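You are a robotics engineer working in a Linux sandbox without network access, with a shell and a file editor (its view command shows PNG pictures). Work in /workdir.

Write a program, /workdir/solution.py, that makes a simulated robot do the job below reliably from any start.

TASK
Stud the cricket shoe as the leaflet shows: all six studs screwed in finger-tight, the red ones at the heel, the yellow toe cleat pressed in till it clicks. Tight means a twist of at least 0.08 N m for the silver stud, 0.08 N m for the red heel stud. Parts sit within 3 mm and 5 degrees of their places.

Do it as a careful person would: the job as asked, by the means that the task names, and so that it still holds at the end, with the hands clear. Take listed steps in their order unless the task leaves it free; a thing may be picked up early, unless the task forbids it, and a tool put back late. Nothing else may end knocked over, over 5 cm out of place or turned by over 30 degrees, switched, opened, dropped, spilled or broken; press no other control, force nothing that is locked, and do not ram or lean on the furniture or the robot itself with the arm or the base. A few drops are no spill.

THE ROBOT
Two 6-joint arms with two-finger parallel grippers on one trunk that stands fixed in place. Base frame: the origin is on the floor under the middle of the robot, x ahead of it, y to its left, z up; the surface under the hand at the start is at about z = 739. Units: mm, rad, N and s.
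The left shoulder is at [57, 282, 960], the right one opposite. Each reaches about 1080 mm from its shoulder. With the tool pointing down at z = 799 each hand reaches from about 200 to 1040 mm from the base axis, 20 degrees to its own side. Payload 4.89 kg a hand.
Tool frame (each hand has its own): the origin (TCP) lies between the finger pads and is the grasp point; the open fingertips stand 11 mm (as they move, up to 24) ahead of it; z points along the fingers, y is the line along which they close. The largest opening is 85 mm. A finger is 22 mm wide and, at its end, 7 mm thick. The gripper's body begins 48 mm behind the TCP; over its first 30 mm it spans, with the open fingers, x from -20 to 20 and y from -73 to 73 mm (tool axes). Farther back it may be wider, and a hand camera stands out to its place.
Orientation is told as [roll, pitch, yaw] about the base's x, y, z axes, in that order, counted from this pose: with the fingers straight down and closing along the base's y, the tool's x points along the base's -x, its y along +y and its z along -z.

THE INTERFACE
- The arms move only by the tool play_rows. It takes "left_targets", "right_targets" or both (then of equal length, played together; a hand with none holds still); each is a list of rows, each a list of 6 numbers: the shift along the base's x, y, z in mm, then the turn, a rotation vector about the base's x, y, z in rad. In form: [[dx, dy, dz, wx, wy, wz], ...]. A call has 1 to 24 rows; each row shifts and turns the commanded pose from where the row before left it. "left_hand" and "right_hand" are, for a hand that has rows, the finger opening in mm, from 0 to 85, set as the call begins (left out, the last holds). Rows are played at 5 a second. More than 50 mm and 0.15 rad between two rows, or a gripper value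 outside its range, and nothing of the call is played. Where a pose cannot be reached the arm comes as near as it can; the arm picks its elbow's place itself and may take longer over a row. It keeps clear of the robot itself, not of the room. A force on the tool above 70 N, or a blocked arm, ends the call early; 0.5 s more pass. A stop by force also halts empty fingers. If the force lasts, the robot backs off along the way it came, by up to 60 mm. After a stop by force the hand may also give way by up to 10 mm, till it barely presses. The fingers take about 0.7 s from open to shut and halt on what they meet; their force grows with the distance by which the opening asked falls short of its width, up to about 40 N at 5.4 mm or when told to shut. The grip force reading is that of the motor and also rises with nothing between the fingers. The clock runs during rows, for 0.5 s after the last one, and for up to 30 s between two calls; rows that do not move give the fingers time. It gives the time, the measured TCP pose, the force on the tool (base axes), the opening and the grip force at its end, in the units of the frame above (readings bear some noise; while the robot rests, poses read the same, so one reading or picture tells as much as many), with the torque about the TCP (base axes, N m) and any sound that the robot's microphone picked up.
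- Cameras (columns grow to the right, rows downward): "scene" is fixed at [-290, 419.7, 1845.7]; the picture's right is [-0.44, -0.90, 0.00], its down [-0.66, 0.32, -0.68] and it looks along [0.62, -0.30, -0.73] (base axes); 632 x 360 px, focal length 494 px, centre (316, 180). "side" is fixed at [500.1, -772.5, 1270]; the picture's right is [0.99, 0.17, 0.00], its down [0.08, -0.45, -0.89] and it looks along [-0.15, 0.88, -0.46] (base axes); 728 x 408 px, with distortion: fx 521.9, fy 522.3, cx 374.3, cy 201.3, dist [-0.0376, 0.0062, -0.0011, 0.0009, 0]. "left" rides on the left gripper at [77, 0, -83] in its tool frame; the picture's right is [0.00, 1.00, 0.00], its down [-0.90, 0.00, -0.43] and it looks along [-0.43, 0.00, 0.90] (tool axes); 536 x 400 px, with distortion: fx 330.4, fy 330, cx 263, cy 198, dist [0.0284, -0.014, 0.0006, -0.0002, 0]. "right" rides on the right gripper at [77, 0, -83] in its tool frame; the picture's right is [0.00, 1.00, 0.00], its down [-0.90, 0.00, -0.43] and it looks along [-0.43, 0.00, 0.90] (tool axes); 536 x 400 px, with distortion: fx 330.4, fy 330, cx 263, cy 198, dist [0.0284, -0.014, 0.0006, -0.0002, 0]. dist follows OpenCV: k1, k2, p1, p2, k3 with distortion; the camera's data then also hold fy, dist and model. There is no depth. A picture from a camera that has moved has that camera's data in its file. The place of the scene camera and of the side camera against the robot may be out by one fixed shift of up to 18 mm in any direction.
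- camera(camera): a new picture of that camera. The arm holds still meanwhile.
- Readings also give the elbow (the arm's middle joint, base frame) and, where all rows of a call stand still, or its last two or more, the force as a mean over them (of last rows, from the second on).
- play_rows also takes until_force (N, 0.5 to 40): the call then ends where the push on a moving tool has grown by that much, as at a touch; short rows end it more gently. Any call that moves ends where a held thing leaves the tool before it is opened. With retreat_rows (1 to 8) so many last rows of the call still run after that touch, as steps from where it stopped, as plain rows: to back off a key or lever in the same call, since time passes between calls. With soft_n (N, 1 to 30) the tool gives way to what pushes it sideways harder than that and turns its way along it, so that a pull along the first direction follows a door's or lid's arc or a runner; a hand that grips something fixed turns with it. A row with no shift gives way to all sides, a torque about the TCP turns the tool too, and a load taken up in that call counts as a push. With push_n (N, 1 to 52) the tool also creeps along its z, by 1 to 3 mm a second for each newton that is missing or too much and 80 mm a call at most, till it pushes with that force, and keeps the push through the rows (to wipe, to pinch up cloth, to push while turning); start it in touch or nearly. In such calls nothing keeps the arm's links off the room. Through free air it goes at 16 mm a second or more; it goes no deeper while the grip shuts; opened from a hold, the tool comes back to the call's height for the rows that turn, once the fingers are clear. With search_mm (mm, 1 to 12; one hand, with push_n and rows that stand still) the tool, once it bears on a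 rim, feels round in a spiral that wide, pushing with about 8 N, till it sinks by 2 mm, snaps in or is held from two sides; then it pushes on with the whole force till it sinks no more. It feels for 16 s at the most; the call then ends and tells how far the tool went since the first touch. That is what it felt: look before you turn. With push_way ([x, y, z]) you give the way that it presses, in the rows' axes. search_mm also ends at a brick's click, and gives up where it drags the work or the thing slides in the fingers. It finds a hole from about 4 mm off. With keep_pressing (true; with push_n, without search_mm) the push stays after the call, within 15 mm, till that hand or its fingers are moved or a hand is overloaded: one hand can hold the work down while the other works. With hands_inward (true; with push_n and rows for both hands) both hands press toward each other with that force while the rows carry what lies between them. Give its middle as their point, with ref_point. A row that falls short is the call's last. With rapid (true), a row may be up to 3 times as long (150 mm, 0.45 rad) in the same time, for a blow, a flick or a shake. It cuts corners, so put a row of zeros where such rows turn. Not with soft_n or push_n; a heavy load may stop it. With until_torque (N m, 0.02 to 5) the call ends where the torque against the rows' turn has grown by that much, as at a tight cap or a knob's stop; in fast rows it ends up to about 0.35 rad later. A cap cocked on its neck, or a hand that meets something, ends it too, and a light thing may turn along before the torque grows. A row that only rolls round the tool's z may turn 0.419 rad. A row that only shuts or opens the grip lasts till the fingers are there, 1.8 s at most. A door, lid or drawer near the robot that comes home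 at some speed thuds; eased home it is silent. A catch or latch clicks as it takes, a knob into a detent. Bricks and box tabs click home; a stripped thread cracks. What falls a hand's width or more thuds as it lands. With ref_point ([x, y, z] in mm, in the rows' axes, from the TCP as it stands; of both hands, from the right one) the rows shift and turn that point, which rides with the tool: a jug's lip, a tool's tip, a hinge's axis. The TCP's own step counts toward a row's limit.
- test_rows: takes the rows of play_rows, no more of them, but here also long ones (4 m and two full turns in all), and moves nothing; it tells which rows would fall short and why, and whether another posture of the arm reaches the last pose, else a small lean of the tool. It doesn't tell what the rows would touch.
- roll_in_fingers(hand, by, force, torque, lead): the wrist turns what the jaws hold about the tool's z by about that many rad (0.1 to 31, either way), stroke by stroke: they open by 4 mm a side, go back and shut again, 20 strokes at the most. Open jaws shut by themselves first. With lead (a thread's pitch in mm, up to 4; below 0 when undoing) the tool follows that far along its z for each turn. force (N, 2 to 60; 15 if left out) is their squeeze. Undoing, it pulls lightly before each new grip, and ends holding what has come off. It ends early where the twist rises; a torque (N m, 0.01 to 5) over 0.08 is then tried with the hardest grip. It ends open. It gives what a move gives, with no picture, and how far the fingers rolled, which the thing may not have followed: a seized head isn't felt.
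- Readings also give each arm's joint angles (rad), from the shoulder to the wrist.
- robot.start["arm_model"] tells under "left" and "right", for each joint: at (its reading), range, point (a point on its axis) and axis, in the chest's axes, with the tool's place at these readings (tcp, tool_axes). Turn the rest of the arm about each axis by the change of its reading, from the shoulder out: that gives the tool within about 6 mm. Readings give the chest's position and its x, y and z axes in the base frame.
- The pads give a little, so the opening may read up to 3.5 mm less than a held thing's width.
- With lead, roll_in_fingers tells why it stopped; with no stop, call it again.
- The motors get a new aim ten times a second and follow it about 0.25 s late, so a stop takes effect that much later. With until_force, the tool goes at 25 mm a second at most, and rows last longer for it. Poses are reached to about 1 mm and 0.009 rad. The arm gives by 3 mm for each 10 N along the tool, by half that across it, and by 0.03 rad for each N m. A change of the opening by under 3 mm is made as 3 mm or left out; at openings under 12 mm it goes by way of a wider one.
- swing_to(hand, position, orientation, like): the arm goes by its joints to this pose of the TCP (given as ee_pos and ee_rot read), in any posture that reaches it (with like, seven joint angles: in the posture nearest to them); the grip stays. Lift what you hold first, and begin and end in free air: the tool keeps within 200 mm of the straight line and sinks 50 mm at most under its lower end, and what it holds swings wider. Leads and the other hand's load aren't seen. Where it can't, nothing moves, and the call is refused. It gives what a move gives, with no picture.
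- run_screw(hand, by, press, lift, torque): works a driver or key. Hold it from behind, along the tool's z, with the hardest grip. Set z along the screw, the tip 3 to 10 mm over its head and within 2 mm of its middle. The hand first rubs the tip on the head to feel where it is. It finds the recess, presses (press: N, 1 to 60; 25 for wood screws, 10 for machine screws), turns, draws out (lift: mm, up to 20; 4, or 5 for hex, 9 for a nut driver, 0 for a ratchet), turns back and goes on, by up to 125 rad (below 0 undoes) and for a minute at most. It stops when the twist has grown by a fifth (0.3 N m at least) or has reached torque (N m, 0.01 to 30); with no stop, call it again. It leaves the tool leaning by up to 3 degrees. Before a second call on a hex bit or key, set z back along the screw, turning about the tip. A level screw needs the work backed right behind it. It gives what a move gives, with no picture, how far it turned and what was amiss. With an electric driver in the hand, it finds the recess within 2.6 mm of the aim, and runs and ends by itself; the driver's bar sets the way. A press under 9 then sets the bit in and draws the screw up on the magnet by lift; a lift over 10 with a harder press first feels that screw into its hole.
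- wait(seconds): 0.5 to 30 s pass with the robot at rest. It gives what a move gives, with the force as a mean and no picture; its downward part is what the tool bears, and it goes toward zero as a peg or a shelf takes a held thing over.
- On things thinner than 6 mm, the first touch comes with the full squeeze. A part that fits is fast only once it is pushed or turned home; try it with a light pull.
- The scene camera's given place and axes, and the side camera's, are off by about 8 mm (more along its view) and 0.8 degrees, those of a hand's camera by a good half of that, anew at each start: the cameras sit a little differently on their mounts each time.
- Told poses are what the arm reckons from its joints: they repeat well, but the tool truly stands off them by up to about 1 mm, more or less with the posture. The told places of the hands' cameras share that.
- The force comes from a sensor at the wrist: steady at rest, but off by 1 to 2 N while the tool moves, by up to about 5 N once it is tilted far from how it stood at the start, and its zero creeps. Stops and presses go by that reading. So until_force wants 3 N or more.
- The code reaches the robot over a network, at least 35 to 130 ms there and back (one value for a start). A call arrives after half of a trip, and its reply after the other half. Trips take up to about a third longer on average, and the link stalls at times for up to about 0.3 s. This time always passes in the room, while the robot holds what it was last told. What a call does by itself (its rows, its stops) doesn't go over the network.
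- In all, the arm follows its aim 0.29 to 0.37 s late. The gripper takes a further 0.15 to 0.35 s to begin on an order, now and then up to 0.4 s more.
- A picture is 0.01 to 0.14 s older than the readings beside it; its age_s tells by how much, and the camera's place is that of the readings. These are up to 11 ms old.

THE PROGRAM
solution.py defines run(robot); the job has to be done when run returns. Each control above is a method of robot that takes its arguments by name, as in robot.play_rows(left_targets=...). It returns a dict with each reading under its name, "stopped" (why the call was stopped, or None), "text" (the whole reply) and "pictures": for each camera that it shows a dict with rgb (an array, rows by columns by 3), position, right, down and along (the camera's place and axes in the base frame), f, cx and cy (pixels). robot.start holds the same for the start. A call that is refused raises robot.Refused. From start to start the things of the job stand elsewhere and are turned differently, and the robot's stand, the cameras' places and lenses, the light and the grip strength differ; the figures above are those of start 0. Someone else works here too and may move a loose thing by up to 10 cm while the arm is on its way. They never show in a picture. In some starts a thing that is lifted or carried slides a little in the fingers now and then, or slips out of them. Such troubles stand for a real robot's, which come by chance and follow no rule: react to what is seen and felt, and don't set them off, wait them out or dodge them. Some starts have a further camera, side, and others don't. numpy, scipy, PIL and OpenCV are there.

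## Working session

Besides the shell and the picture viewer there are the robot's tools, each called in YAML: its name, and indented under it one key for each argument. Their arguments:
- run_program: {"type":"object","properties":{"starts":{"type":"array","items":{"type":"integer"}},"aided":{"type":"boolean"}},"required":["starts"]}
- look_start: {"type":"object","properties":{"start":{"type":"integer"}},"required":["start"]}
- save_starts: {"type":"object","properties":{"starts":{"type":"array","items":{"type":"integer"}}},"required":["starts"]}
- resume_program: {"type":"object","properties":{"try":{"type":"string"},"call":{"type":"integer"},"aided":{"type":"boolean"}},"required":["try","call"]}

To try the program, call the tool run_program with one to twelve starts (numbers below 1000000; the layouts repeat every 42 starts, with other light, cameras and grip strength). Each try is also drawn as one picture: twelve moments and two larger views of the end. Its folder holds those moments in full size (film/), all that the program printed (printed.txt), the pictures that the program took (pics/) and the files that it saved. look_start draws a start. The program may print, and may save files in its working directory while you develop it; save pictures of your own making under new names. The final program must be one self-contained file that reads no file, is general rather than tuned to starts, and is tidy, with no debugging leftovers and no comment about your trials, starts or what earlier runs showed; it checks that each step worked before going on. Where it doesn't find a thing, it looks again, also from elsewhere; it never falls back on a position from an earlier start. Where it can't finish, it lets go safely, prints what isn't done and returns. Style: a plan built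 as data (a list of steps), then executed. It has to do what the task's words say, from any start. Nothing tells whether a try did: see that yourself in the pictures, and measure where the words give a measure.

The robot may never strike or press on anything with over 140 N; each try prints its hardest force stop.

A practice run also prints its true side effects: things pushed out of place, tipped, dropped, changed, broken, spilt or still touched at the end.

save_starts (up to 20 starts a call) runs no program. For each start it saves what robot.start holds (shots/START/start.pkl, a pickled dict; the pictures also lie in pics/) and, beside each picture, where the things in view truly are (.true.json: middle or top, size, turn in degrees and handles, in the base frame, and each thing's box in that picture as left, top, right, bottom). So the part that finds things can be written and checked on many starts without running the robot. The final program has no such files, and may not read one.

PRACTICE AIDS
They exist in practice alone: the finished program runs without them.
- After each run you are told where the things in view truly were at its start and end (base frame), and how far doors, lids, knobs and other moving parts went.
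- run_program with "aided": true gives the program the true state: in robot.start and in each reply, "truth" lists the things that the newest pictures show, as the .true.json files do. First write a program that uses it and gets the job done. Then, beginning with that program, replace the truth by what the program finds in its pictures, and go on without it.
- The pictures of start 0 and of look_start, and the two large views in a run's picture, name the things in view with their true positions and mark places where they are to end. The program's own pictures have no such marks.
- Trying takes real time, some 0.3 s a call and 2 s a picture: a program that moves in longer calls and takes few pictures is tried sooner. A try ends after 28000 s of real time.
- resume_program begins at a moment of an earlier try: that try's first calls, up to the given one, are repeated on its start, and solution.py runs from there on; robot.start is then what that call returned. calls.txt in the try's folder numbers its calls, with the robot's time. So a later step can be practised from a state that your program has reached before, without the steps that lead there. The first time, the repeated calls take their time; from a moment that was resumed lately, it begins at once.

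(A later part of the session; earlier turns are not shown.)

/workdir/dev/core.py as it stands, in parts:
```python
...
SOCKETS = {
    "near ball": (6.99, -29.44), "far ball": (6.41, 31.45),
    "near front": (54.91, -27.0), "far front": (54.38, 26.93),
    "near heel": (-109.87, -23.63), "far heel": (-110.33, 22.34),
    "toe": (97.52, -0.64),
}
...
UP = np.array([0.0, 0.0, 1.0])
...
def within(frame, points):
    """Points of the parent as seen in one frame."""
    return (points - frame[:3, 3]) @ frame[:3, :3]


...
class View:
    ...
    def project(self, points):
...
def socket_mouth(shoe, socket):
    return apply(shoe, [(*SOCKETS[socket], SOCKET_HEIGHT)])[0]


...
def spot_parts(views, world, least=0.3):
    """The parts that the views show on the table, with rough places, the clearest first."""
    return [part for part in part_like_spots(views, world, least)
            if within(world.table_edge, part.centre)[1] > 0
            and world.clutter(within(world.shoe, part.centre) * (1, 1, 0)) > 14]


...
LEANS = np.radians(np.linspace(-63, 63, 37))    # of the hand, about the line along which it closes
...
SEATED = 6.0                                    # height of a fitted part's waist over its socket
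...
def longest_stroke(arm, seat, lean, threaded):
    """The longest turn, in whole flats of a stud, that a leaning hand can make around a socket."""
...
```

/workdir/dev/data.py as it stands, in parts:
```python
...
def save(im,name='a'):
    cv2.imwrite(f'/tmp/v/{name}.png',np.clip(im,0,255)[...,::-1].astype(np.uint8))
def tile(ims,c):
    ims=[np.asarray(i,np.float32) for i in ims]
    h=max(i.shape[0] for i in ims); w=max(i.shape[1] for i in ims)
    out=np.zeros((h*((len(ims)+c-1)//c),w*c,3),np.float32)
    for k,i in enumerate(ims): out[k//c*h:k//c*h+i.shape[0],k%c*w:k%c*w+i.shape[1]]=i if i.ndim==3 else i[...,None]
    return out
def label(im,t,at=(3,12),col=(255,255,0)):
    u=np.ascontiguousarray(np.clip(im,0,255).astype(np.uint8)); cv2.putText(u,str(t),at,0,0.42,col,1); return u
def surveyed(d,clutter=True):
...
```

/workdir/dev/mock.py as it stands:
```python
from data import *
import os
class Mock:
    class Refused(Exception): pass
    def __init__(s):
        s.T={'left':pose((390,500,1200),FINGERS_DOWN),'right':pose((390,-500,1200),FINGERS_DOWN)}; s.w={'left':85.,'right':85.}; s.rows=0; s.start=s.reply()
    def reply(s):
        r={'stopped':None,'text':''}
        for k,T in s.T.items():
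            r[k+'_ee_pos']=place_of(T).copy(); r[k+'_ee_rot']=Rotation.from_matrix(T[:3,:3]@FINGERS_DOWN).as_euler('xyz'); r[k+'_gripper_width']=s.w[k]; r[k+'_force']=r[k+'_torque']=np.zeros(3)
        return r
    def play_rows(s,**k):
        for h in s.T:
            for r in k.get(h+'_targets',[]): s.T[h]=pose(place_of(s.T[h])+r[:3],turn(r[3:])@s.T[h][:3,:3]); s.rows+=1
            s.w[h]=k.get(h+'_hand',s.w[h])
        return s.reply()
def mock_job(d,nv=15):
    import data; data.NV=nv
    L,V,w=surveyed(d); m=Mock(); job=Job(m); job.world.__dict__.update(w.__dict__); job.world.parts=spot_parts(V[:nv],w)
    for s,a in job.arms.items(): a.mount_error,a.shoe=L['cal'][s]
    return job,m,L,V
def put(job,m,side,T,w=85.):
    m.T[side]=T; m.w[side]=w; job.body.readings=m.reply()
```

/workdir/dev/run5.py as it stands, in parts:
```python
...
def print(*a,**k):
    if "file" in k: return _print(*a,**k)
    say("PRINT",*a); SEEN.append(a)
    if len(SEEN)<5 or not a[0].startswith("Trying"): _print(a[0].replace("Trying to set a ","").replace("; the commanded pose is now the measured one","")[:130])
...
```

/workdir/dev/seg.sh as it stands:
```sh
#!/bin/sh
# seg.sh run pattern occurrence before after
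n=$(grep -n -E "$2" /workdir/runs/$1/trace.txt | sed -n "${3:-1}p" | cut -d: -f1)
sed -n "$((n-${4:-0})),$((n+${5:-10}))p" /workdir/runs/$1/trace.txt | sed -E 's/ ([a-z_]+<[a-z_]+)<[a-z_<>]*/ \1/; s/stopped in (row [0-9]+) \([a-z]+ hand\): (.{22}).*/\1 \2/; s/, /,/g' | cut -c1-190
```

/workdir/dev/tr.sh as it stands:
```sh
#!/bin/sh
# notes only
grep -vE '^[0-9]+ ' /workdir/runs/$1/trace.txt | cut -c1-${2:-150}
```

run_program:
  starts: [4210,4225,4227,4228,4229,4230,4231,4232,4233,4234,4235,4267]
  aided: true

```text
start 4210: the program ran to its end; ended at 1555 s after 732 calls; force stops 0; side effects: none; picture: runs/038_start4210/film.png
truly, at the start (base frame, mm): silver stud middle [713.0, 105.0, 752.0], turned 143.0 degrees; silver stud middle [671.0, -99.0, 751.0], turned 82.0 degrees; silver stud middle [555.0, -89.0, 752.0], turned 127.0 degrees; silver stud middle [606.0, -263.0, 752.0], turned 86.0 degrees; red heel stud middle [632.0, 48.0, 767.0], turned -97.0 degrees; red heel stud middle [670.0, -163.0, 750.0], turned 22.0 degrees; yellow toe cleat middle [569.0, 56.0, 750.0], turned 61.0 degrees; long stud block middle [614.0, -136.0, 751.0], turned -96.0 degrees; black riser middle [653.0, -348.0, 764.0], turned -93.0 degrees; orange clamp knob middle [563.0, -347.0, 751.0], turned -97.0 degrees
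truly, at the end (base frame, mm): silver stud middle [732.0, -62.0, 919.0], turned -89.0 degrees; silver stud middle [728.0, -110.0, 919.0], turned 91.0 degrees; silver stud middle [793.0, -69.0, 919.0], turned -43.0 degrees; silver stud middle [782.0, -116.0, 919.0], turned -167.0 degrees; red heel stud middle [752.0, 53.0, 921.0], turned 103.0 degrees; red heel stud middle [798.0, 48.0, 921.0], turned 28.0 degrees; yellow toe cleat middle [749.0, -156.0, 918.0], turned -84.0 degrees
silver stud in the near ball socket: the silver part is not seen in front of the fingers.
silver stud in the near ball socket: the left hand was stopped: stopped in row 12 (left hand): the held thing left the tool.
silver stud in the near ball socket: the left hand was stopped: stopped in row 22 (left hand): the held thing left the tool.
silver stud in the near ball socket: no silver part is where one was seen.
The shoe is studded.

start 4225: the program did not end by itself; ended at 3087 s after 1050 calls; force stops 0; side effects: none; picture: runs/038_start4225/film.png
truly, at the start (base frame, mm): silver stud middle [810.0, 147.0, 747.0], turned 21.0 degrees; silver stud middle [836.0, -114.0, 747.0], turned -156.0 degrees; silver stud middle [960.0, -84.0, 747.0], turned 166.0 degrees; silver stud middle [929.0, -208.0, 747.0], turned -86.0 degrees; red heel stud middle [738.0, -3.0, 745.0], turned -133.0 degrees; red heel stud middle [978.0, -137.0, 745.0], turned -173.0 degrees; yellow toe cleat middle [863.0, 60.0, 745.0], turned 103.0 degrees; orange nozzle middle [656.0, 247.0, 781.0], turned -52.0 degrees; orange nozzle middle [642.0, 333.0, 781.0], turned -52.0 degrees; filter hood middle [504.0, 354.0, 748.0], turned -50.0 degrees
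truly, at the end (base frame, mm): silver stud middle [975.0, -141.0, 746.0], turned 38.0 degrees; silver stud middle [680.0, 173.0, 746.0], turned 34.0 degrees; silver stud middle [974.0, 73.0, 914.0], turned -151.0 degrees; silver stud middle [821.0, -4.0, 746.0], turned -31.0 degrees; red heel stud middle [738.0, -3.0, 745.0], turned -133.0 degrees; red heel stud middle [992.0, -143.0, 745.0], turned -126.0 degrees; yellow toe cleat middle [863.0, 60.0, 745.0], turned 103.0 degrees; short stud block middle [744.0, 74.0, 746.0], turned -69.0 degrees; orange nozzle middle [656.0, 247.0, 781.0], turned -52.0 degrees; orange nozzle middle [642.0, 333.0, 781.0], turned -52.0 degrees; short air duct middle [788.0, 357.0, 770.0], turned -47.0 degrees; long air duct middle [743.0, 410.0, 798.0], turned -47.0 degrees; filter hood middle [504.0, 354.0, 748.0], turned -50.0 degrees; long stud block middle [893.0, -104.0, 746.0], turned -50.0 degrees; boot warmer base middle [592.0, 505.0, 765.0], turned -50.0 degrees; charcoal filter middle [427.0, 446.0, 762.0], turned -46.0 degrees
silver stud in the far front socket: the silver part will not stand.
silver stud in the far front socket: the right hand was stopped: stopped in row 9 (right hand): the held thing left the tool.
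silver stud in the far front socket: the silver part will not stand.
silver stud in the far front socket: the silver part will not stand.

start 4227: the program ran to its end; ended at 1353 s after 635 calls; force stops 0; side effects: none; picture: runs/038_start4227/film.png
truly, at the start (base frame, mm): silver stud middle [447.0, 134.0, 745.0], turned -1.0 degrees; silver stud middle [434.0, -29.0, 743.0], turned 111.0 degrees; silver stud middle [330.0, -126.0, 743.0], turned 102.0 degrees; silver stud middle [389.0, -287.0, 745.0], turned 118.0 degrees; red heel stud middle [377.0, 30.0, 743.0], turned -41.0 degrees; red heel stud middle [467.0, -166.0, 743.0], turned -173.0 degrees; yellow toe cleat middle [384.0, -24.0, 743.0], turned 77.0 degrees; orange nozzle middle [428.0, 280.0, 779.0], turned -88.0 degrees; orange nozzle middle [467.0, 359.0, 779.0], turned -88.0 degrees; long air duct middle [594.0, 363.0, 796.0], turned -83.0 degrees; short air duct middle [600.0, 293.0, 768.0], turned -83.0 degrees; black riser middle [504.0, -346.0, 757.0], turned -82.0 degrees; dark side brush middle [627.0, -372.0, 751.0], turned -86.0 degrees; short stud block middle [352.0, 87.0, 744.0], turned -106.0 degrees; stud leaflet middle [763.0, 6.0, 868.0], turned -85.0 degrees; filter hood middle [366.0, 455.0, 746.0], turned -86.0 degrees
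truly, at the end (base frame, mm): silver stud middle [587.0, -46.0, 912.0], turned -151.0 degrees; silver stud middle [532.0, -98.0, 912.0], turned 25.0 degrees; silver stud middle [586.0, -94.0, 912.0], turned -96.0 degrees; silver stud middle [526.0, -51.0, 912.0], turned -33.0 degrees; red heel stud middle [524.0, 67.0, 914.0], turned -84.0 degrees; red heel stud middle [570.0, 70.0, 914.0], turned -80.0 degrees; yellow toe cleat middle [561.0, -139.0, 911.0], turned -172.0 degrees; charcoal filter middle [357.0, 575.0, 760.0], turned -82.0 degrees; flat tread brush middle [436.0, -492.0, 755.0], turned -88.0 degrees
The shoe is studded.

start 4228: the program ran to its end; ended at 1509 s after 820 calls; force stops 0; side effects: none; picture: runs/038_start4228/film.png
truly, at the start (base frame, mm): silver stud middle [522.0, 144.0, 751.0], turned 86.0 degrees; silver stud middle [508.0, -84.0, 751.0], turned 174.0 degrees; silver stud middle [485.0, -137.0, 751.0], turned -74.0 degrees; silver stud middle [511.0, -285.0, 751.0], turned 116.0 degrees; red heel stud middle [623.0, 62.0, 749.0], turned 127.0 degrees; red heel stud middle [607.0, -246.0, 749.0], turned -141.0 degrees; yellow toe cleat middle [490.0, 24.0, 749.0], turned 104.0 degrees; orange nozzle middle [638.0, 271.0, 785.0], turned -95.0 degrees; black riser middle [629.0, -360.0, 763.0], turned -89.0 degrees; orange nozzle middle [687.0, 343.0, 785.0], turned -95.0 degrees; short stud block middle [521.0, 68.0, 750.0], turned -87.0 degrees; orange clamp knob middle [538.0, -365.0, 750.0], turned -93.0 degrees; long stud block middle [602.0, -157.0, 750.0], turned -66.0 degrees; dark side brush middle [747.0, -402.0, 757.0], turned -93.0 degrees; filter hood middle [600.0, 453.0,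 752.0], turned -93.0 degrees; flat tread brush middle [541.0, -495.0, 761.0], turned -95.0 degrees
truly, at the end (base frame, mm): silver stud middle [690.0, -118.0, 918.0], turned -91.0 degrees; silver stud middle [690.0, -70.0, 918.0], turned -28.0 degrees; silver stud middle [743.0, -121.0, 918.0], turned -52.0 degrees; silver stud middle [751.0, -73.0, 918.0], turned -61.0 degrees; red heel stud middle [750.0, 44.0, 920.0], turned 160.0 degrees; red heel stud middle [704.0, 46.0, 920.0], turned 40.0 degrees; yellow toe cleat middle [713.0, -162.0, 917.0], turned 94.0 degrees
The shoe is studded.

start 4229: the program ran to its end; ended at 1358 s after 618 calls; force stops 0; side effects: none; picture: runs/038_start4229/film.png
truly, at the start (base frame, mm): silver stud middle [283.0, 287.0, 746.0], turned 31.0 degrees; silver stud middle [300.0, 110.0, 746.0], turned 55.0 degrees; silver stud middle [292.0, -5.0, 746.0], turned -31.0 degrees; silver stud middle [303.0, -104.0, 746.0], turned -78.0 degrees; red heel stud middle [302.0, 214.0, 744.0], turned 7.0 degrees; red heel stud middle [421.0, -59.0, 744.0], turned 68.0 degrees; yellow toe cleat middle [270.0, 156.0, 744.0], turned 173.0 degrees; long air duct middle [550.0, 443.0, 797.0], turned -85.0 degrees; long stud block middle [355.0, -55.0, 746.0], turned -88.0 degrees; orange nozzle middle [423.0, 444.0, 781.0], turned -90.0 degrees; stud leaflet middle [763.0, -21.0, 869.0], turned -90.0 degrees; short stud block middle [346.0, 175.0, 746.0], turned -88.0 degrees; boot warmer base middle [488.0, 611.0, 765.0], turned -88.0 degrees; orange nozzle middle [381.0, 367.0, 781.0], turned -90.0 degrees
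truly, at the end (base frame, mm): silver stud middle [528.0, 35.0, 913.0], turned 92.0 degrees; silver stud middle [471.0, -15.0, 913.0], turned -32.0 degrees; silver stud middle [525.0, -13.0, 913.0], turned 90.0 degrees; silver stud middle [467.0, 33.0, 913.0], turned 30.0 degrees; red heel stud middle [469.0, 150.0, 915.0], turned 162.0 degrees; red heel stud middle [515.0, 152.0, 915.0], turned -15.0 degrees; yellow toe cleat middle [499.0, -57.0, 912.0], turned 155.0 degrees; orange nozzle middle [423.0, 444.0, 781.0], turned -90.0 degrees; orange nozzle middle [381.0, 367.0, 781.0], turned -90.0 degrees; long air duct middle [550.0, 443.0, 797.0], turned -85.0 degrees
The shoe is studded.

start 4230: the program ran to its end; ended at 1392 s after 625 calls; force stops 0; side effects: none; picture: runs/038_start4230/film.png
truly, at the start (base frame, mm): silver stud middle [369.0, 152.0, 744.0], turned -143.0 degrees; silver stud middle [319.0, -96.0, 744.0], turned 122.0 degrees; silver stud middle [384.0, -148.0, 756.0], turned -62.0 degrees; silver stud middle [357.0, -301.0, 744.0], turned 60.0 degrees; red heel stud middle [381.0, 45.0, 742.0], turned -155.0 degrees; red heel stud middle [385.0, -230.0, 742.0], turned -111.0 degrees; yellow toe cleat middle [296.0, 13.0, 741.0], turned -166.0 degrees; long air duct middle [568.0, 318.0, 794.0], turned -91.0 degrees; short air duct middle [564.0, 248.0, 767.0], turned -91.0 degrees; orange nozzle middle [392.0, 259.0, 778.0], turned -96.0 degrees; orange nozzle middle [442.0, 331.0, 778.0], turned -96.0 degrees; long stud block middle [394.0, -168.0, 743.0], turned -62.0 degrees; dark side brush middle [497.0, -414.0, 750.0], turned -94.0 degrees; stud leaflet middle [750.0, -2.0, 867.0], turned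 -98.0 degrees; black riser middle [380.0, -372.0, 755.0], turned -90.0 degrees
truly, at the end (base frame, mm): silver stud middle [443.0, -82.0, 910.0], turned -100.0 degrees; silver stud middle [442.0, -130.0, 910.0], turned -102.0 degrees; silver stud middle [496.0, -133.0, 910.0], turned 81.0 degrees; silver stud middle [504.0, -86.0, 910.0], turned -97.0 degrees; red heel stud middle [457.0, 34.0, 913.0], turned -90.0 degrees; red heel stud middle [503.0, 31.0, 913.0], turned 92.0 degrees; yellow toe cleat middle [465.0, -175.0, 910.0], turned 19.0 degrees; charcoal filter middle [363.0, 561.0, 759.0], turned -90.0 degrees
red stud in the far heel socket: the fingers missed the red part.
red stud in the near heel socket: no red part is where one was seen.
The shoe is studded.

start 4231: the program ran to its end; ended at 1413 s after 640 calls; force stops 0; side effects: none; picture: runs/038_start4231/film.png
truly, at the start (base frame, mm): silver stud middle [633.0, 128.0, 754.0], turned -119.0 degrees; silver stud middle [543.0, -50.0, 754.0], turned 13.0 degrees; silver stud middle [507.0, -142.0, 754.0], turned -25.0 degrees; silver stud middle [591.0, -289.0, 754.0], turned -157.0 degrees; red heel stud middle [648.0, 91.0, 752.0], turned 56.0 degrees; red heel stud middle [615.0, -237.0, 752.0], turned -1.0 degrees; yellow toe cleat middle [564.0, 84.0, 753.0], turned -89.0 degrees; orange nozzle middle [622.0, 294.0, 788.0], turned -92.0 degrees; orange nozzle middle [666.0, 369.0, 788.0], turned -92.0 degrees; long stud block middle [581.0, -127.0, 753.0], turned -90.0 degrees; long air duct middle [793.0, 365.0, 805.0], turned -87.0 degrees; filter hood middle [572.0, 473.0, 755.0], turned -90.0 degrees; orange clamp knob middle [563.0,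 -347.0, 753.0], turned -90.0 degrees; black riser middle [653.0, -336.0, 766.0], turned -86.0 degrees; short air duct middle [793.0, 295.0, 777.0], turned -87.0 degrees; boot warmer base middle [737.0, 534.0, 772.0], turned -90.0 degrees
truly, at the end (base frame, mm): silver stud middle [696.0, -43.0, 920.0], turned 96.0 degrees; silver stud middle [698.0, -91.0, 920.0], turned 150.0 degrees; silver stud middle [757.0, -42.0, 920.0], turned 155.0 degrees; silver stud middle [752.0, -91.0, 920.0], turned 32.0 degrees; red heel stud middle [748.0, 74.0, 923.0], turned -16.0 degrees; red heel stud middle [702.0, 74.0, 923.0], turned -18.0 degrees; yellow toe cleat middle [724.0, -134.0, 920.0], turned -111.0 degrees
The shoe is studded.

start 4232: the program ran to its end; ended at 1711 s after 762 calls; force stops 0; side effects: none; picture: runs/038_start4232/film.png
truly, at the start (base frame, mm): silver stud middle [384.0, 79.0, 757.0], turned 74.0 degrees; silver stud middle [442.0, -166.0, 757.0], turned -112.0 degrees; silver stud middle [287.0, -241.0, 756.0], turned -167.0 degrees; silver stud middle [404.0, -305.0, 757.0], turned -64.0 degrees; red heel stud middle [443.0, -16.0, 756.0], turned -121.0 degrees; red heel stud middle [426.0, -252.0, 756.0], turned -148.0 degrees; yellow toe cleat middle [301.0, -104.0, 755.0], turned 166.0 degrees; orange nozzle middle [426.0, 179.0, 792.0], turned -94.0 degrees; short stud block middle [410.0, -33.0, 757.0], turned -85.0 degrees; orange nozzle middle [473.0, 252.0, 792.0], turned -94.0 degrees; short air duct middle [598.0, 172.0, 781.0], turned -89.0 degrees; long air duct middle [600.0, 242.0, 808.0], turned -89.0 degrees; dark side brush middle [550.0, -491.0, 764.0], turned -92.0 degrees;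 black riser middle [432.0, -452.0, 769.0], turned -88.0 degrees; stud leaflet middle [741.0, -199.0, 880.0], turned -79.0 degrees
truly, at the end (base frame, mm): silver stud middle [547.0, -163.0, 924.0], turned -40.0 degrees; silver stud middle [486.0, -161.0, 924.0], turned 18.0 degrees; silver stud middle [487.0, -209.0, 924.0], turned 136.0 degrees; silver stud middle [541.0, -211.0, 924.0], turned 77.0 degrees; red heel stud middle [497.0, -44.0, 927.0], turned -95.0 degrees; red heel stud middle [543.0, -46.0, 927.0], turned 148.0 degrees; yellow toe cleat middle [511.0, -253.0, 924.0], turned 36.0 degrees; charcoal filter middle [388.0, 480.0, 773.0], turned -88.0 degrees; black riser middle [432.0, -452.0, 769.0], turned -88.0 degrees; flat tread brush middle [347.0, -590.0, 768.0], turned -94.0 degrees; orange clamp knob middle [341.0, -459.0, 756.0], turned -92.0 degrees
silver stud in the far ball socket: no silver part is where one was seen.
silver stud in the near front socket: the right hand has no free way.
silver stud in the near front socket: the right hand has no free way.
silver stud in the near front socket: the right hand has no free way.
The shoe is studded.

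start 4233: the program ran to its end; ended at 1697 s after 807 calls; force stops 0; side effects: none; picture: runs/038_start4233/film.png
truly, at the start (base frame, mm): silver stud middle [282.0, 145.0, 742.0], turned 84.0 degrees; silver stud middle [382.0, -71.0, 742.0], turned 104.0 degrees; silver stud middle [338.0, -124.0, 755.0], turned -101.0 degrees; silver stud middle [450.0, -284.0, 742.0], turned -142.0 degrees; red heel stud middle [425.0, 91.0, 740.0], turned 160.0 degrees; red heel stud middle [294.0, -147.0, 740.0], turned 179.0 degrees; yellow toe cleat middle [397.0, -14.0, 740.0], turned 28.0 degrees; long air duct middle [555.0, 306.0, 793.0], turned -86.0 degrees; short air duct middle [557.0, 236.0, 765.0], turned -86.0 degrees; orange nozzle middle [428.0, 308.0, 776.0], turned -91.0 degrees; boot warmer leaflet middle [750.0, 481.0, 865.0], turned -89.0 degrees; orange nozzle middle [385.0, 232.0, 776.0], turned -91.0 degrees; boot warmer base middle [496.0, 474.0, 760.0], turned -89.0 degrees; dark side brush middle [549.0, -430.0, 748.0], turned -89.0 degrees; black riser middle [428.0, -398.0, 754.0], turned -85.0 degrees
truly, at the end (base frame, mm): silver stud middle [527.0, -102.0, 909.0], turned -41.0 degrees; silver stud middle [469.0, -151.0, 909.0], turned -162.0 degrees; silver stud middle [466.0, -104.0, 909.0], turned -37.0 degrees; silver stud middle [523.0, -150.0, 909.0], turned 140.0 degrees; red heel stud middle [394.0, -9.0, 740.0], turned 38.0 degrees; red heel stud middle [516.0, 15.0, 911.0], turned -90.0 degrees; yellow toe cleat middle [424.0, -64.0, 740.0], turned -62.0 degrees; charcoal filter middle [330.0, 530.0, 757.0], turned -85.0 degrees
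silver stud in the far front socket: the left hand was stopped: stopped in row 6 (left hand): the held thing left the tool.
silver stud in the near ball socket: the left hand was stopped: stopped in row 6 (left hand): the held thing left the tool.
red stud in the far heel socket: no red part is where one was seen.
red stud in the near heel socket: the left hand was stopped: stopped in row 5 (left hand): the held thing left the tool.
Not done: set a red stud in the near heel socket; tighten the near heel stud; inspect the near heel stud; set a yellow cleat in th

start 4234: the program ran to its end; ended at 1382 s after 653 calls; force stops 0; side effects: none; picture: runs/038_start4234/film.png
truly, at the start (base frame, mm): silver stud middle [524.0, 62.0, 744.0], turned -85.0 degrees; silver stud middle [595.0, -71.0, 744.0], turned -34.0 degrees; silver stud middle [530.0, -92.0, 744.0], turned -62.0 degrees; silver stud middle [579.0, -276.0, 744.0], turned 55.0 degrees; red heel stud middle [643.0, 45.0, 742.0], turned -30.0 degrees; red heel stud middle [624.0, -154.0, 742.0], turned -90.0 degrees; yellow toe cleat middle [515.0, -6.0, 742.0], turned -49.0 degrees; orange nozzle middle [589.0, 257.0, 778.0], turned -87.0 degrees; orange nozzle middle [628.0, 336.0, 778.0], turned -87.0 degrees; short stud block middle [562.0, 64.0, 743.0], turned -85.0 degrees
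truly, at the end (base frame, mm): silver stud middle [749.0, -116.0, 911.0], turned 30.0 degrees; silver stud middle [696.0, -120.0, 911.0], turned 27.0 degrees; silver stud middle [689.0, -73.0, 911.0], turned 32.0 degrees; silver stud middle [750.0, -67.0, 911.0], turned -88.0 degrees; red heel stud middle [686.0, 45.0, 913.0], turned 40.0 degrees; red heel stud middle [732.0, 49.0, 913.0], turned 40.0 degrees; yellow toe cleat middle [725.0, -161.0, 910.0], turned 149.0 degrees
silver stud in the near ball socket: the left hand was stopped: stopped in row 8 (left hand): the held thing left the tool.
red stud in the near heel socket: the right hand was stopped: stopped in row 4 (right hand): the held thing left the tool.
The shoe is studded.

start 4235: the program ran to its end; ended at 1980 s after 1094 calls; force stops 0; side effects: none; picture: runs/038_start4235/film.png
truly, at the start (base frame, mm): silver stud middle [695.0, 140.0, 754.0], turned -97.0 degrees; silver stud middle [717.0, -139.0, 754.0], turned -59.0 degrees; silver stud middle [682.0, -155.0, 754.0], turned 59.0 degrees; silver stud middle [710.0, -243.0, 754.0], turned -169.0 degrees; red heel stud middle [675.0, 97.0, 752.0], turned 55.0 degrees; red heel stud middle [813.0, -198.0, 752.0], turned 58.0 degrees; yellow toe cleat middle [677.0, -50.0, 751.0], turned -29.0 degrees; orange nozzle middle [775.0, 245.0, 788.0], turned -89.0 degrees; orange nozzle middle [816.0, 322.0, 788.0], turned -89.0 degrees; filter hood middle [718.0, 422.0, 754.0], turned -87.0 degrees
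truly, at the end (base frame, mm): silver stud middle [924.0, -85.0, 920.0], turned 22.0 degrees; silver stud middle [867.0, -136.0, 920.0], turned -162.0 degrees; silver stud middle [921.0, -134.0, 920.0], turned 107.0 degrees; silver stud middle [863.0, -88.0, 920.0], turned -168.0 degrees; red heel stud middle [910.0, 31.0, 923.0], turned 73.0 degrees; red heel stud middle [864.0, 29.0, 923.0], turned -89.0 degrees; yellow toe cleat middle [895.0, -178.0, 920.0], turned -158.0 degrees
red stud in the far heel socket: the right hand was stopped: stopped in row 23 (right hand): the held thing left the tool.
The shoe is studded.

start 4267: the program ran to its end; ended at 2706 s after 1605 calls; force stops 1, the hardest at 70 N; side effects: none; picture: runs/038_start4267/film.png
truly, at the start (base frame, mm): silver stud middle [810.0, 147.0, 753.0], turned 21.0 degrees; silver stud middle [836.0, -114.0, 753.0], turned -156.0 degrees; silver stud middle [960.0, -84.0, 753.0], turned 166.0 degrees; silver stud middle [929.0, -208.0, 753.0], turned -86.0 degrees; red heel stud middle [738.0, -3.0, 751.0], turned -133.0 degrees; red heel stud middle [978.0, -137.0, 751.0], turned -173.0 degrees; yellow toe cleat middle [863.0, 60.0, 751.0], turned 103.0 degrees; orange nozzle middle [656.0, 247.0, 788.0], turned -52.0 degrees; orange nozzle middle [642.0, 333.0, 788.0], turned -52.0 degrees
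truly, at the end (base frame, mm): silver stud middle [928.0, 34.0, 920.0], turned 89.0 degrees; silver stud middle [974.0, 73.0, 920.0], turned -139.0 degrees; silver stud middle [960.0, -2.0, 920.0], turned -158.0 degrees; silver stud middle [1001.0, 33.0, 920.0], turned -80.0 degrees; red heel stud middle [858.0, 128.0, 922.0], turned 163.0 degrees; red heel stud middle [893.0, 158.0, 922.0], turned -127.0 degrees; yellow toe cleat middle [1007.0, -18.0, 919.0], turned 114.0 degrees; charcoal filter middle [427.0, 446.0, 769.0], turned -46.0 degrees
silver stud in the far ball socket: the stud's thread did not take.
silver stud in the near front socket: no silver part is where one was seen.
yellow cleat in the toe socket: the fingers missed the yellow part.
yellow cleat in the toe socket: the right hand was stopped: stopped in row 3 (right hand): the force on the tool passed its limit 
The shoe is studded.
```

```bash
cd /workdir && tail -5 runs/038_start4225/printed.txt | cut -c1-200; ls runs/038_start4225; tail -3 runs/038_start4225/calls.txt; tail -3 runs/038_start4225/trace.txt | cut -c1-200; sh dev/tr.sh 038_start4225 130 | grep -v "track\|TRUE" | sed -n '1,40p'
```

```text
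silver stud in the far front socket: the silver part will not stand.
silver stud in the far front socket: the right hand was stopped: stopped in row 9 (right hand): the held thing left the tool.
silver stud in the far front socket: the silver part will not stand.
silver stud in the far front socket: the silver part will not stand.
calls.txt
film
film.png
pics
printed.txt
solution.py
trace.txt
1048 3083.9 s play_rows
1049 3087.0 s play_rows
1050 3087.1 s camera
1049 3087.0 r travel<look_from<close_views 12 [689.1, 140.3, 815.6] [-0.131, 0.109, -1.604] F [2.0, 0.2, -1.6] Tz 0.03 w 27.3 0.0
1050 camera right view 245
   > fit_part silver [680.93 171.2  744.92] tilt 100 match 0.35 off guess [-0.84  0.93 -2.45]
===== far ball 74.8
   > fit_part silver [959.61 -84.12 749.79] tilt 2 match 0.55 off guess [ 1.01 -0.09  2.42]
PICK right lean 42 put lean -42 to tilt 0 cost -2.0 open 27 [118.71 -79.27  12.42]
OFFER socket shift [-0.2   0.38  0.41] tip [-0.29  0.12 -0.57] pulled [-0.2  0.1  1.3]
TWIST 0.21 after 37.77
TWIST 0.28 after 37.8
===== far front 423.6
   > fit_part silver [ 835.99 -113.88  748.8 ] tilt 1 match 0.53 off guess [-0.12  0.28  1.43]
PICK right lean 10 put lean 10 to tilt 0 cost -7.9 open 27 [  63.7  -193.91   11.43]
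   > fit_part silver [ 995.26 -191.92  749.43] tilt 0 match 0.59 off guess [-1.8   2.66  2.06]
PICK right lean 11 put lean -10 to tilt 0 cost -8.1 open 28 [ 224.8  -119.72   12.06]
   > fit_part silver [952.   -91.79 749.8 ] tilt 1 match 0.57 off guess [-1.37  1.66  2.42]
PICK left lean 42 put lean -42 to tilt 0 cost -3.1 open 27 [119.85 -90.02  12.42]
   > fit_part silver [911.1  -54.02 746.7 ] tilt 101 match 0.35 off guess [-2.24 -0.2  -0.68]
PICK right lean 21 put lean -21 to tilt 99 cost -1.3 open 30 [ 64.74 -97.86   9.32]
   > fit_part silver [ 995.18 -192.23  745.91] tilt 100 match 0.39 off guess [ 0.65 -0.75 -1.46]
PICK right lean 21 put lean 21 to tilt 99 cost -7.4 open 28 [ 224.99 -119.97    8.54]
PRINT Trying to set a silver stud in the far front socket: the silver part will not stand.
===== far front 764.2
   > fit_part silver [ 928.78 -207.8   749.82] tilt 0 match 0.64 off guess [ 1.26 -0.42  2.45]
PICK right lean 10 put lean 10 to tilt 0 cost -7.9 open 27 [ 195.13 -181.29   12.45]
   > fit_part silver [ 990.45 -193.44  749.82] tilt 1 match 0.57 off guess [ 0.28 -0.99  2.45]
PICK right lean 10 put lean 10 to tilt 0 cost -8.1 open 27 [ 222.94 -124.41   12.45]
   > fit_part silver [ 960.09 -219.85  749.17] tilt 2 match 0.61 off guess [-0.33 -0.59  1.8 ]
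PICK right lean 10 put lean -10 to tilt 0 cost -8.1 open 27 [ 224.24 -164.63   11.8 ]
PRINT Trying to set a silver stud in the far front socket: the right hand was stopped: stopped in row 9 (right hand): the held thi
===== far front 940.2
SEARCH from [ -51.22 -128.39   73.83]
FOUND [('silver', [-44.0, -132.0, 10.0])]
   > fit_part silver [816.73   8.2  748.64] tilt 36 match 0.35 off guess [-0.49  1.02  1.27]
PICK left lean 10 put lean -10 to tilt 37 cost -8.1 open 28 [ -43.1  -131.73   11.27]
   > fit_part silver [810.25  79.64 748.75] tilt 35 match 0.32 off guess [ 1.18 -0.87  1.38]
PICK right lean 42 put lean 42 to tilt 37 cost -5.2 open 28 [-102.58  -91.63   11.38]
   > fit_part silver [724.44 185.89 747.25] tilt 36 match 0.47 off guess [ 0.    1.5  -0.12]
PICK right lean 0 put lean 0 to tilt 37 cost -8.1 open 27 [-239.16  -91.06    9.88]
   > fit_part silver [682.79 171.48 747.5 ] tilt 32 match 0.45 off guess [ 2.28 -0.34  0.13]
PICK right lean 10 put lean -10 to tilt 37 cost -8.1 open 27 [-254.3  -132.45   10.13]
   > fit_part silver [648.43 162.9  747.47] tilt 32 match 0.51 off guess [3.12 1.7  0.1 ]
PICK right lean 10 put lean -10 to tilt 37 cost -8.1 open 28 [-269.35 -164.5    10.1 ]
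PRINT Trying to set a silver stud in the far front socket: the silver part will not stand.
```

```bash
cd /workdir && sh dev/seg.sh 038_start4267 "passed its limit" 1 32 3 | cut -c1-150; ls runs/028_start29; tail -3 runs/028_start29/calls.txt
```

```text
1491 2479.6 r twist<_w 0 [389.9,-500.3,1199.6] [0.0,0.002,0.0] F [-1.4,-0.6,1.3] Tz 0.0 w 26.5 0.0
1492 2480.7 r twist<_w 0 [389.9,-500.3,1199.6] [0.0,0.002,0.0] F [-1.0,-0.9,0.8] Tz -0.01 w 26.5 0.1
1493 2482.0 l grip<twist 1 [856.2,123.0,942.3] [0.0,-0.248,1.205] F [0.9,-0.6,-0.1] Tz 0.0 w 25.0 0.0
1494 2483.1 r twist<_w 0 [389.9,-500.3,1199.6] [0.0,0.002,0.0] F [-1.2,-0.7,1.3] Tz 0.01 w 26.5 0.0
1495 2484.1 r twist<_w 0 [389.9,-500.3,1199.6] [0.0,0.002,0.0] F [-1.1,-0.7,1.4] Tz 0.01 w 26.5 0.1
1496 2485.2 r twist<_w 0 [389.9,-500.3,1199.6] [0.0,0.002,0.0] F [-1.3,-0.9,1.2] Tz 0.0 w 26.5 0.0
TWIST 0.27 after 37.76
1497 2486.1 l grip<release 1 [856.2,123.0,942.3] [0.0,-0.248,1.205] F [0.9,-0.4,-0.3] Tz 0.0 w 25.0 0.1
1498 2488.1 l withdraw<release 6 [853.5,115.1,983.8] [0.0,-0.248,1.205] F [1.0,-0.3,-0.2] Tz 0.02 w 25.0 0.0
1499 camera left view 89
   > track red shift(tool) [0.52 0.8  0.3 ] match 0.54 at [ 2.32 -0.74 63.27]
===== toe 2488.1
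1500 2494.4 l travel<look_from 24 [812.1,23.2,840.5] [0.279,0.386,-1.871] F [1.5,0.1,-0.8] Tz 0.05 w 25.0 0.1
1501 2495.5 l travel<look_from 2 [826.3,21.6,808.4] [0.258,0.466,-1.993] F [1.9,0.0,-0.7] Tz 0.06 w 25.0 0.1
1502 camera left view 90
1503 2498.3 l travel<look_from 10 [820.4,32.6,809.1] [-0.487,0.309,2.981] F [2.3,-0.8,-1.6] Tz 0.15 w 25.0 0.1
1504 camera left view 91
1505 2502.4 l travel<look_from 16 [827.9,36.4,816.8] [0.558,-0.016,-1.478] F [1.0,0.2,-0.5] Tz -0.02 w 25.0 0.0
1506 camera left view 92
   > fit_part yellow [862.82  61.54 751.43] tilt 91 match 0.46 off guess [ 1.3   1.17 -3.29]
   TRUE yellow [863.0,60.0,751.0] yaw 103.0 tilt 90 [744.0,759.0]
PICK right lean 42 put lean 42 to tilt 90 cost 10.8 open 29 [-56.07 -62.25   6.71]
1507 2510.9 l travel<park 23 [389.4,499.5,1200.1] [0.0,-0.004,0.004] F [0.1,-0.5,0.5] Tz -0.05 w 25.0 0.0
1508 2512.5 r grip<take 1 [389.9,-500.3,1199.6] [0.0,0.002,0.0] F [-0.8,0.1,1.6] Tz 0.01 w 29.6 0.0
1509 2517.4 r travel<take 21 [834.0,33.5,803.6] [0.002,0.735,-2.402] F [0.5,1.7,2.0] Tz -0.08 w 29.6 0.0
1510 camera right view 93
   > track yellow shift(tool) [ 0.   -0.32 -0.01] match 0.52 at [-5.17 -1.42 65.65]
1511 2519.9 r glide<come_down 4 [851.7,49.6,776.7] [0.001,0.736,-2.403] F [0.2,2.2,1.2] Tz -0.1 w 29.6 0.1
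1512 2522.8 r glide<come_down 11 [851.6,49.7,769.1] [0.001,0.736,-2.403] F [0.6,0.8,1.6] Tz 0.04 w 29.6 0.0
1513 2524.3 r grip<take 1 [851.3,48.7,772.6] [0.004,0.74,-2.402] F [-1.9,-1.2,7.6] Tz -0.04 w 10.5 39.0
PRINT Trying to set a yellow cleat in the toe socket: the fingers missed the yellow part.
===== toe 2524.3
1514 2525.3 r withdraw<free_hand 6 [851.6,48.6,774.0] [0.002,0.735,-2.403] F [-0.6,1.5,3.5] Tz -0.11 w 5.1 36.5 stops so far: 1,the hardest at 70 N ro
PRINT Trying to set a yellow cleat in the toe socket: the right hand was stopped: row 3 the force on the tool 
===== toe 2525.3
1515 2527.3 r withdraw<free_hand 6 [833.6,33.2,807.1] [0.002,0.74,-2.403] F [1.0,1.5,1.0] Tz 0.0 w 5.1 36.6 stops so far: 1,the hardest at 70 N
calls.txt
film
film.png
pics
printed.txt
solution.py
trace.txt
486 979.7 s camera
487 984.1 s play_rows
488 984.2 s camera
```

```bash
cd /workdir && cat > /tmp/t1.py <<'E'
import sys; sys.path.insert(0,'/workdir/dev')
from mock import *
for d in ('037_start4225','038_start4267'):
  job,m,L,V=mock_job('runs/'+d)
  w=job.world
  for s in SOCKETS:
    seat=socket_mouth(w.shoe,s)+UP*SEATED
    for a in job.arms.values():
        R=[(round(np.degrees(l)),round(np.degrees(k.span)),round(k.cost)) for l in LEANS for k in [longest_stroke(a,seat,l,s!='toe')] if np.isfinite(k.cost)]
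        if d[:3]=='037' or s=='far front': print(s,a.side,[r for r in R if r[0]<=0][-7:],[r for r in R if r[0]>0][:4])
E
python /tmp/t1.py; sh dev/seg.sh 038_start4225 "PICK left lean 42 put lean -42" 1 0 14 | cut -c1-160
```

```text
near ball left [(-38, 60, 28), (-35, 120, 22), (-32, 60, 24), (-28, 60, 22), (-24, 60, 20), (-21, 60, 19), (-18, 60, 17)] []
near ball right [(-46, 60, 31), (-42, 60, 30), (-38, 60, 28), (-35, 60, 26), (-32, 60, 24), (-28, 60, 22), (-24, 60, 20)] []
far ball left [] []
far ball right [(-63, 60, 41), (-60, 60, 39), (-56, 60, 37), (-53, 60, 35), (-49, 60, 33), (-46, 60, 31), (-42, 60, 30)] []
near front left [(-49, 60, 33), (-46, 60, 31), (-42, 60, 30), (-38, 60, 28), (-35, 60, 26), (-32, 60, 24), (-28, 60, 22)] []
near front right [(-49, 60, 33), (-46, 60, 31), (-42, 60, 30), (-38, 60, 28), (-35, 60, 26), (-32, 60, 24), (-28, 60, 22)] []
far front left [] []
far front right [(-63, 60, 41), (-60, 60, 39), (-56, 60, 37), (-53, 60, 35), (-49, 60, 33)] []
near heel left [(-21, 180, 14), (-18, 180, 12), (-14, 180, 10), (-10, 180, 8), (-7, 240, 6), (-4, 240, 4), (0, 300, 2)] [(4, 300, 3), (7, 120, 7), (10, 60, 13), (14, 60, 15)]
near heel right [(-46, 120, 28), (-42, 120, 26), (-38, 60, 28), (-35, 60, 26), (-32, 60, 24), (-28, 60, 22), (-24, 60, 20)] []
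far heel left [(-24, 60, 20), (-21, 60, 19), (-18, 60, 17), (-14, 60, 15), (-10, 60, 13), (-7, 60, 11), (-4, 60, 9)] [(14, 60, 15), (18, 60, 17), (21, 60, 19), (24, 60, 20)]
far heel right [(-56, 60, 37), (-53, 60, 35), (-49, 60, 33), (-46, 60, 31), (-42, 60, 30), (-38, 60, 28), (-35, 60, 26)] []
toe left [(-56, 0, 33), (-53, 0, 31), (-49, 0, 29), (-46, 0, 26), (-42, 0, 24), (-38, 0, 24)] []
toe right [(-56, 0, 31), (-53, 0, 29), (-49, 0, 27), (-46, 0, 25), (-42, 0, 24), (-38, 0, 22), (-35, 0, 21)] [(49, 0, 29), (53, 0, 31), (56, 0, 33), (60, 0, 35)]
far front left [(-42, 60, 30), (-38, 60, 28)] []
far front right [(-63, 60, 41), (-60, 60, 39), (-56, 60, 37), (-53, 60, 35), (-49, 60, 33)] []
PICK left lean 42 put lean -42 to tilt 0 cost -3.1 open 27 [119.85 -90.02  12.42]
272 592.7 r travel<park 19 [389.9,-499.9,1199.4] [0.002,-0.002,-0.006] F [0.3,0.9,0.7] Tz 0.0 w 26.2 0.0
273 594.4 l grip<take 1 [389.7,500.0,1199.8] [-0.002,0.0,0.0] F [0.1,-0.8,-0.2] Tz 0.01 w 27.3 0.0
274 599.7 l travel<take 23 [918.6,-87.3,803.1] [-0.003,-0.731,-0.133] F [-1.0,-1.9,1.2] Tz 0.23 w 27.3 0.0
275 camera left view 34
   > track silver shift(tool) [0.16 1.28 0.06] match 0.30 at [10.5   0.17 62.18]
276 602.2 l glide<come_down 4 [943.3,-89.1,777.0] [-0.005,-0.733,-0.133] F [-1.6,-2.0,1.0] Tz 0.27 w 27.3 0.1
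277 605.1 l glide<come_down 11 [942.9,-89.1,769.6] [-0.005,-0.733,-0.133] F [-0.9,-2.4,1.5] Tz 0.31 w 27.3 0.0
278 606.4 l grip<take 1 [942.9,-89.1,769.7] [-0.005,-0.733,-0.133] F [-1.0,-2.3,1.4] Tz 0.28 w 16.4 39.5
279 608.3 l withdraw<take 6 [919.8,-85.7,803.2] [-0.004,-0.733,-0.133] F [-1.4,-1.9,1.0] Tz 0.27 w 14.7 40.0
280 610.8 l travel<put_down 9 [892.0,-65.8,802.6] [-0.002,-0.733,0.265] F [-0.6,-2.6,1.8] Tz 0.25 w 14.7 40.3
281 camera left view 35
   > track silver shift(tool) [1.61 0.38 0.97] match 0.19 at [ 6.45 -0.   21.05]
   TRUE silver [904.0,-64.0,779.0] yaw -135.0 tilt 11 [767.0,791.0]
282 613.3 l glide<come_down 4 [914.7,-59.5,777.0] [-0.002,-0.731,0.265] F [-0.6,-2.9,1.7] Tz 0.28 w 14.7 39.5
```

```bash
cd /workdir && sh dev/seg.sh 038_start4232 "no free way" 1 12 22 | cut -c1-150; grep -c "no free way" runs/038_start4232/trace.txt
```

```text
361 788.9 r glide<come_down 11 [412.1,-305.1,773.0] [0.005,-0.748,-1.056] F [-2.0,-2.3,0.3] Tz 0.32 w 27.2 0.1
362 790.5 r grip<take 1 [412.2,-305.0,773.0] [-0.002,-0.755,-1.051] F [-2.1,-2.5,0.3] Tz 0.34 w 16.8 35.7
363 792.5 r withdraw<take 6 [399.8,-284.0,806.2] [-0.002,-0.755,-1.051] F [-2.3,-2.7,-0.4] Tz 0.36 w 16.8 35.6
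364 801.7 r travel<put_down 24 [428.6,-383.6,809.8] [-0.51,0.396,-0.337] F [-1.4,1.6,-1.1] Tz 0.2 w 16.8 35.6
365 806.8 r travel<put_down 22 [463.0,-349.4,797.4] [-0.005,0.977,0.256] F [0.0,3.2,-1.0] Tz 0.4 w 16.8 35.2
366 camera right view 60
   > track silver shift(tool) [0.4  0.3  0.28] match 0.48 at [ 1.69  0.   21.5 ]
   TRUE silver [444.0,-354.0,785.0] yaw 15.0 tilt 0 [776.0,795.0]
367 809.4 r glide<come_down 4 [435.4,-357.1,777.8] [-0.005,0.977,0.256] F [1.3,2.8,-0.9] Tz 0.32 w 16.8 35.4
368 812.8 r glide<come_down 18 [435.4,-356.9,770.4] [-0.005,0.977,0.256] F [0.9,3.5,-0.6] Tz 0.43 w 16.8 36.0 row 14 the force on the tool 
369 814.1 r grip<release 1 [435.3,-356.9,770.4] [-0.005,0.977,0.256] F [0.9,3.6,-0.9] Tz 0.43 w 26.9 0.0
370 816.2 r withdraw<release 6 [463.4,-349.3,798.4] [-0.005,0.977,0.256] F [0.3,3.9,-1.4] Tz 0.47 w 26.9 0.0
PRINT Trying to set a silver stud in the near front socket: the right hand has no free way.
===== near front 816.2
PRINT Trying to set a silver stud in the near front socket: the right hand has no free way.
===== near front 816.2
PRINT Trying to set a silver stud in the near front socket: the right hand has no free way.
===== near front 816.2
371 827.4 r travel<look_from 24 [479.0,-412.4,849.8] [-0.049,0.19,-0.34] F [-0.3,-0.1,0.1] Tz 0.01 w 26.9 0.1
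372 829.8 r travel<look_from 8 [455.3,-356.6,824.5] [0.237,0.199,0.586] F [0.4,0.4,-0.3] Tz 0.03 w 26.9 0.1
373 camera right view 61
374 832.0 r travel<look_from 7 [429.0,-361.6,834.5] [0.0,-0.113,0.0] F [-0.6,-1.3,-0.1] Tz 0.03 w 26.9 0.0
375 camera right view 62
376 834.7 r travel<look_from 9 [439.1,-382.6,828.5] [-0.138,0.106,-1.077] F [-0.6,0.4,-0.3] Tz 0.01 w 26.9 0.1
377 camera right view 63
   > fit_part silver [ 416.76 -361.9   759.56] tilt 2 match 0.56 off guess [ 0.19 -0.33  1.9 ]
   TRUE silver [417.0,-362.0,757.0] yaw 15.0 tilt 0 [748.0,767.0]
PICK left lean 0 put lean 0 to tilt 0 cost -6.5 open 27 [210.32 -89.8   11.9 ]
378 842.8 r travel<park 11 [389.9,-499.8,1199.3] [-0.002,0.001,0.004] F [-1.0,0.9,-0.1] Tz -0.01 w 26.9 0.1
379 844.4 l grip<take 1 [390.2,499.9,1199.9] [0.004,0.002,0.0] F [0.1,-0.4,-0.3] Tz -0.02 w 28.0 0.2
380 850.1 l travel<take 24 [415.8,-361.7,824.1] [0.003,0.005,-0.221] F [0.1,0.0,-0.2] Tz -0.01 w 28.0 0.0
381 851.1 l travel<take 1 [416.8,-361.5,824.2] [0.0,0.005,-0.222] F [-0.3,-0.1,-0.1] Tz 0.0 w 28.0 0.0
382 camera left view 64
   > track silver shift(tool) [0.28 0.4  0.15] match 0.36 at [-0.37 -0.4  64.64]
383 853.6 l glide<come_down 4 [416.8,-361.5,789.2] [0.002,0.005,-0.222] F [-0.1,-0.2,0.4] Tz 0.02 w 28.0 0.0
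3
```

```bash
cd /workdir && sh dev/tr.sh 038_start4233 140 | sed -n '/===== near heel/,$p' | head -42
```

```text
===== near heel 1199.0
   > fit_part red [425.77  89.93 741.32] tilt 99 match 0.48 off guess [ 2.7  -0.55 -1.51]
   TRUE red he [425.0, 91.0, 740.0] yaw 160.0 tilt 99 [730.0, 751.0]
PICK right lean 11 put lean -10 to tilt 99 cost -5.7 open 28 [-187.41  -67.31    8.49]
   > track red shift(tool) [-0.65 -0.08 -0.31] match 0.36 at [ 7.72 -0.09 63.43]
   > track red shift(tool) [ 0.58 -0.2   0.38] match 0.40 at [ 6.69 -0.   21.09]
   TRUE red he [400.0, -184.0, 782.0] yaw 147.0 tilt 100 [771.0, 793.0]
   > fit_part red [ 406.99 -188.08  739.81] tilt 92 match 0.51 off guess [ 1.92 -2.27 -3.02]
   TRUE red he [405.0, -187.0, 740.0] yaw 149.0 tilt 99 [730.0, 751.0]
PICK right lean 46 put lean 53 to tilt 0 cost -2.4 open 28 [ 90.3  -90.12   6.98]
   > track red shift(tool) [-0.72 -0.   -0.34] match 0.55 at [ 7.49 -0.13 62.05]
   > track red shift(tool) [ 0.64 -0.2   0.44] match 0.54 at [ 2.02  0.   21.67]
   TRUE red he [393.0, -164.0, 776.0] yaw 121.0 tilt 1 [763.0, 788.0]
   > fit_part red [ 406.77 -188.32  742.9 ] tilt 0 match 0.68 off guess [-0.33 -0.54  0.07]
   TRUE red he [406.0, -188.0, 745.0] yaw 121.0 tilt 0 [732.0, 757.0]
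PICK left lean 10 put lean -10 to tilt 0 cost -3.9 open 27 [ 90.53 -90.34  10.07]
   > track red shift(tool) [ 0.51 -0.4   0.23] match 0.55 at [ 1.7  -0.35 65.5 ]
PRINT Trying to set a red stud in the near heel socket: the left hand was stopped: stopped in row 5 (left hand): the held thing left the too
===== near heel 1333.5
SEARCH from [-94.02 -77.13 217.57]
FOUND [('yellow', [-34.0, -70.0, 10.0])]
PRINT Trying to set a red stud in the near heel socket: no loose red part is to be seen.
===== near heel 1396.9
PRINT Trying to set a red stud in the near heel socket: no loose red part is to be seen.
===== near heel 1406.6
PRINT Trying to set a red stud in the near heel socket: no loose red part is to be seen.
===== near heel 1420.4
PRINT Trying to set a red stud in the near heel socket: no loose red part is to be seen.
===== near heel 1433.3
PRINT Trying to set a red stud in the near heel socket: no loose red part is to be seen.
===== near heel 1448.8
PRINT Trying to set a red stud in the near heel socket: no loose red part is to be seen.
===== near heel 1463.5
PRINT Trying to set a red stud in the near heel socket: no loose red part is to be seen.
===== near heel 1477.8
PRINT Trying to set a red stud in the near heel socket: no loose red part is to be seen.
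===== near heel 1485.6
PRINT Trying to set a red stud in the near heel socket: no loose red part is to be seen.
===== near heel 1503.4
PRINT Trying to set a red stud in the near heel socket: no loose red part is to be seen.
===== near heel 1512.6
SEARCH from [ 212.55 -219.89   99.17]
```

```bash
cd /workdir && cat > /tmp/t2.py <<'E'
import sys; sys.path.insert(0,'/workdir/dev')
from data import *
L,V,w=surveyed('runs/038_start4233')
T=open('runs/038_start4233/trace.txt').read().split('\n')
i=[k for k,l in enumerate(T) if l.startswith('SEARCH from [-94')][0]
ids=[int(l.split()[-1]) for l in T[i:i+40] if ' camera ' in l][:14]
c=np.array([394,-9,740.]); print(within(w.shoe,c), w.clutter(within(w.shoe,c)*(1,1,0)))
ims=[]
for i in ids[3:11]:
    v=V[i]; q=v.project(c)
    if not(0<q[0]<536 and 0<q[1]<400): continue
    ims.append(label(cv2.resize(cv2.getRectSubPix(v.rgb,(140,140),tuple(map(float,q))),(210,210)),i))
save(tile(ims[:5],5))
print([(p.kind,within(w.shoe,p.centre).round()) for p in spot_parts([V[i] for i in ids],w)])
print([(p.kind,within(w.shoe,p.centre).round()) for p in spot_parts(V[1:15],w)])
E
python /tmp/t2.py
```

```text
[ -88.95 -100.51    7.17] 219.81809997558594
[('yellow', array([-34., -70.,  10.])), ('red', array([-90., -98.,  10.]))]
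[('silver', array([188., -48.,  10.])), ('silver', array([  26., -158.,   26.])), ('yellow', array([-84., -96.,  10.])), ('red', array([-188.,  -70.,   10.])), ('silver', array([ -28., -112.,   10.])), ('red', array([  46., -204.,   10.])), ('silver', array([-244., -212.,   10.]))]
```

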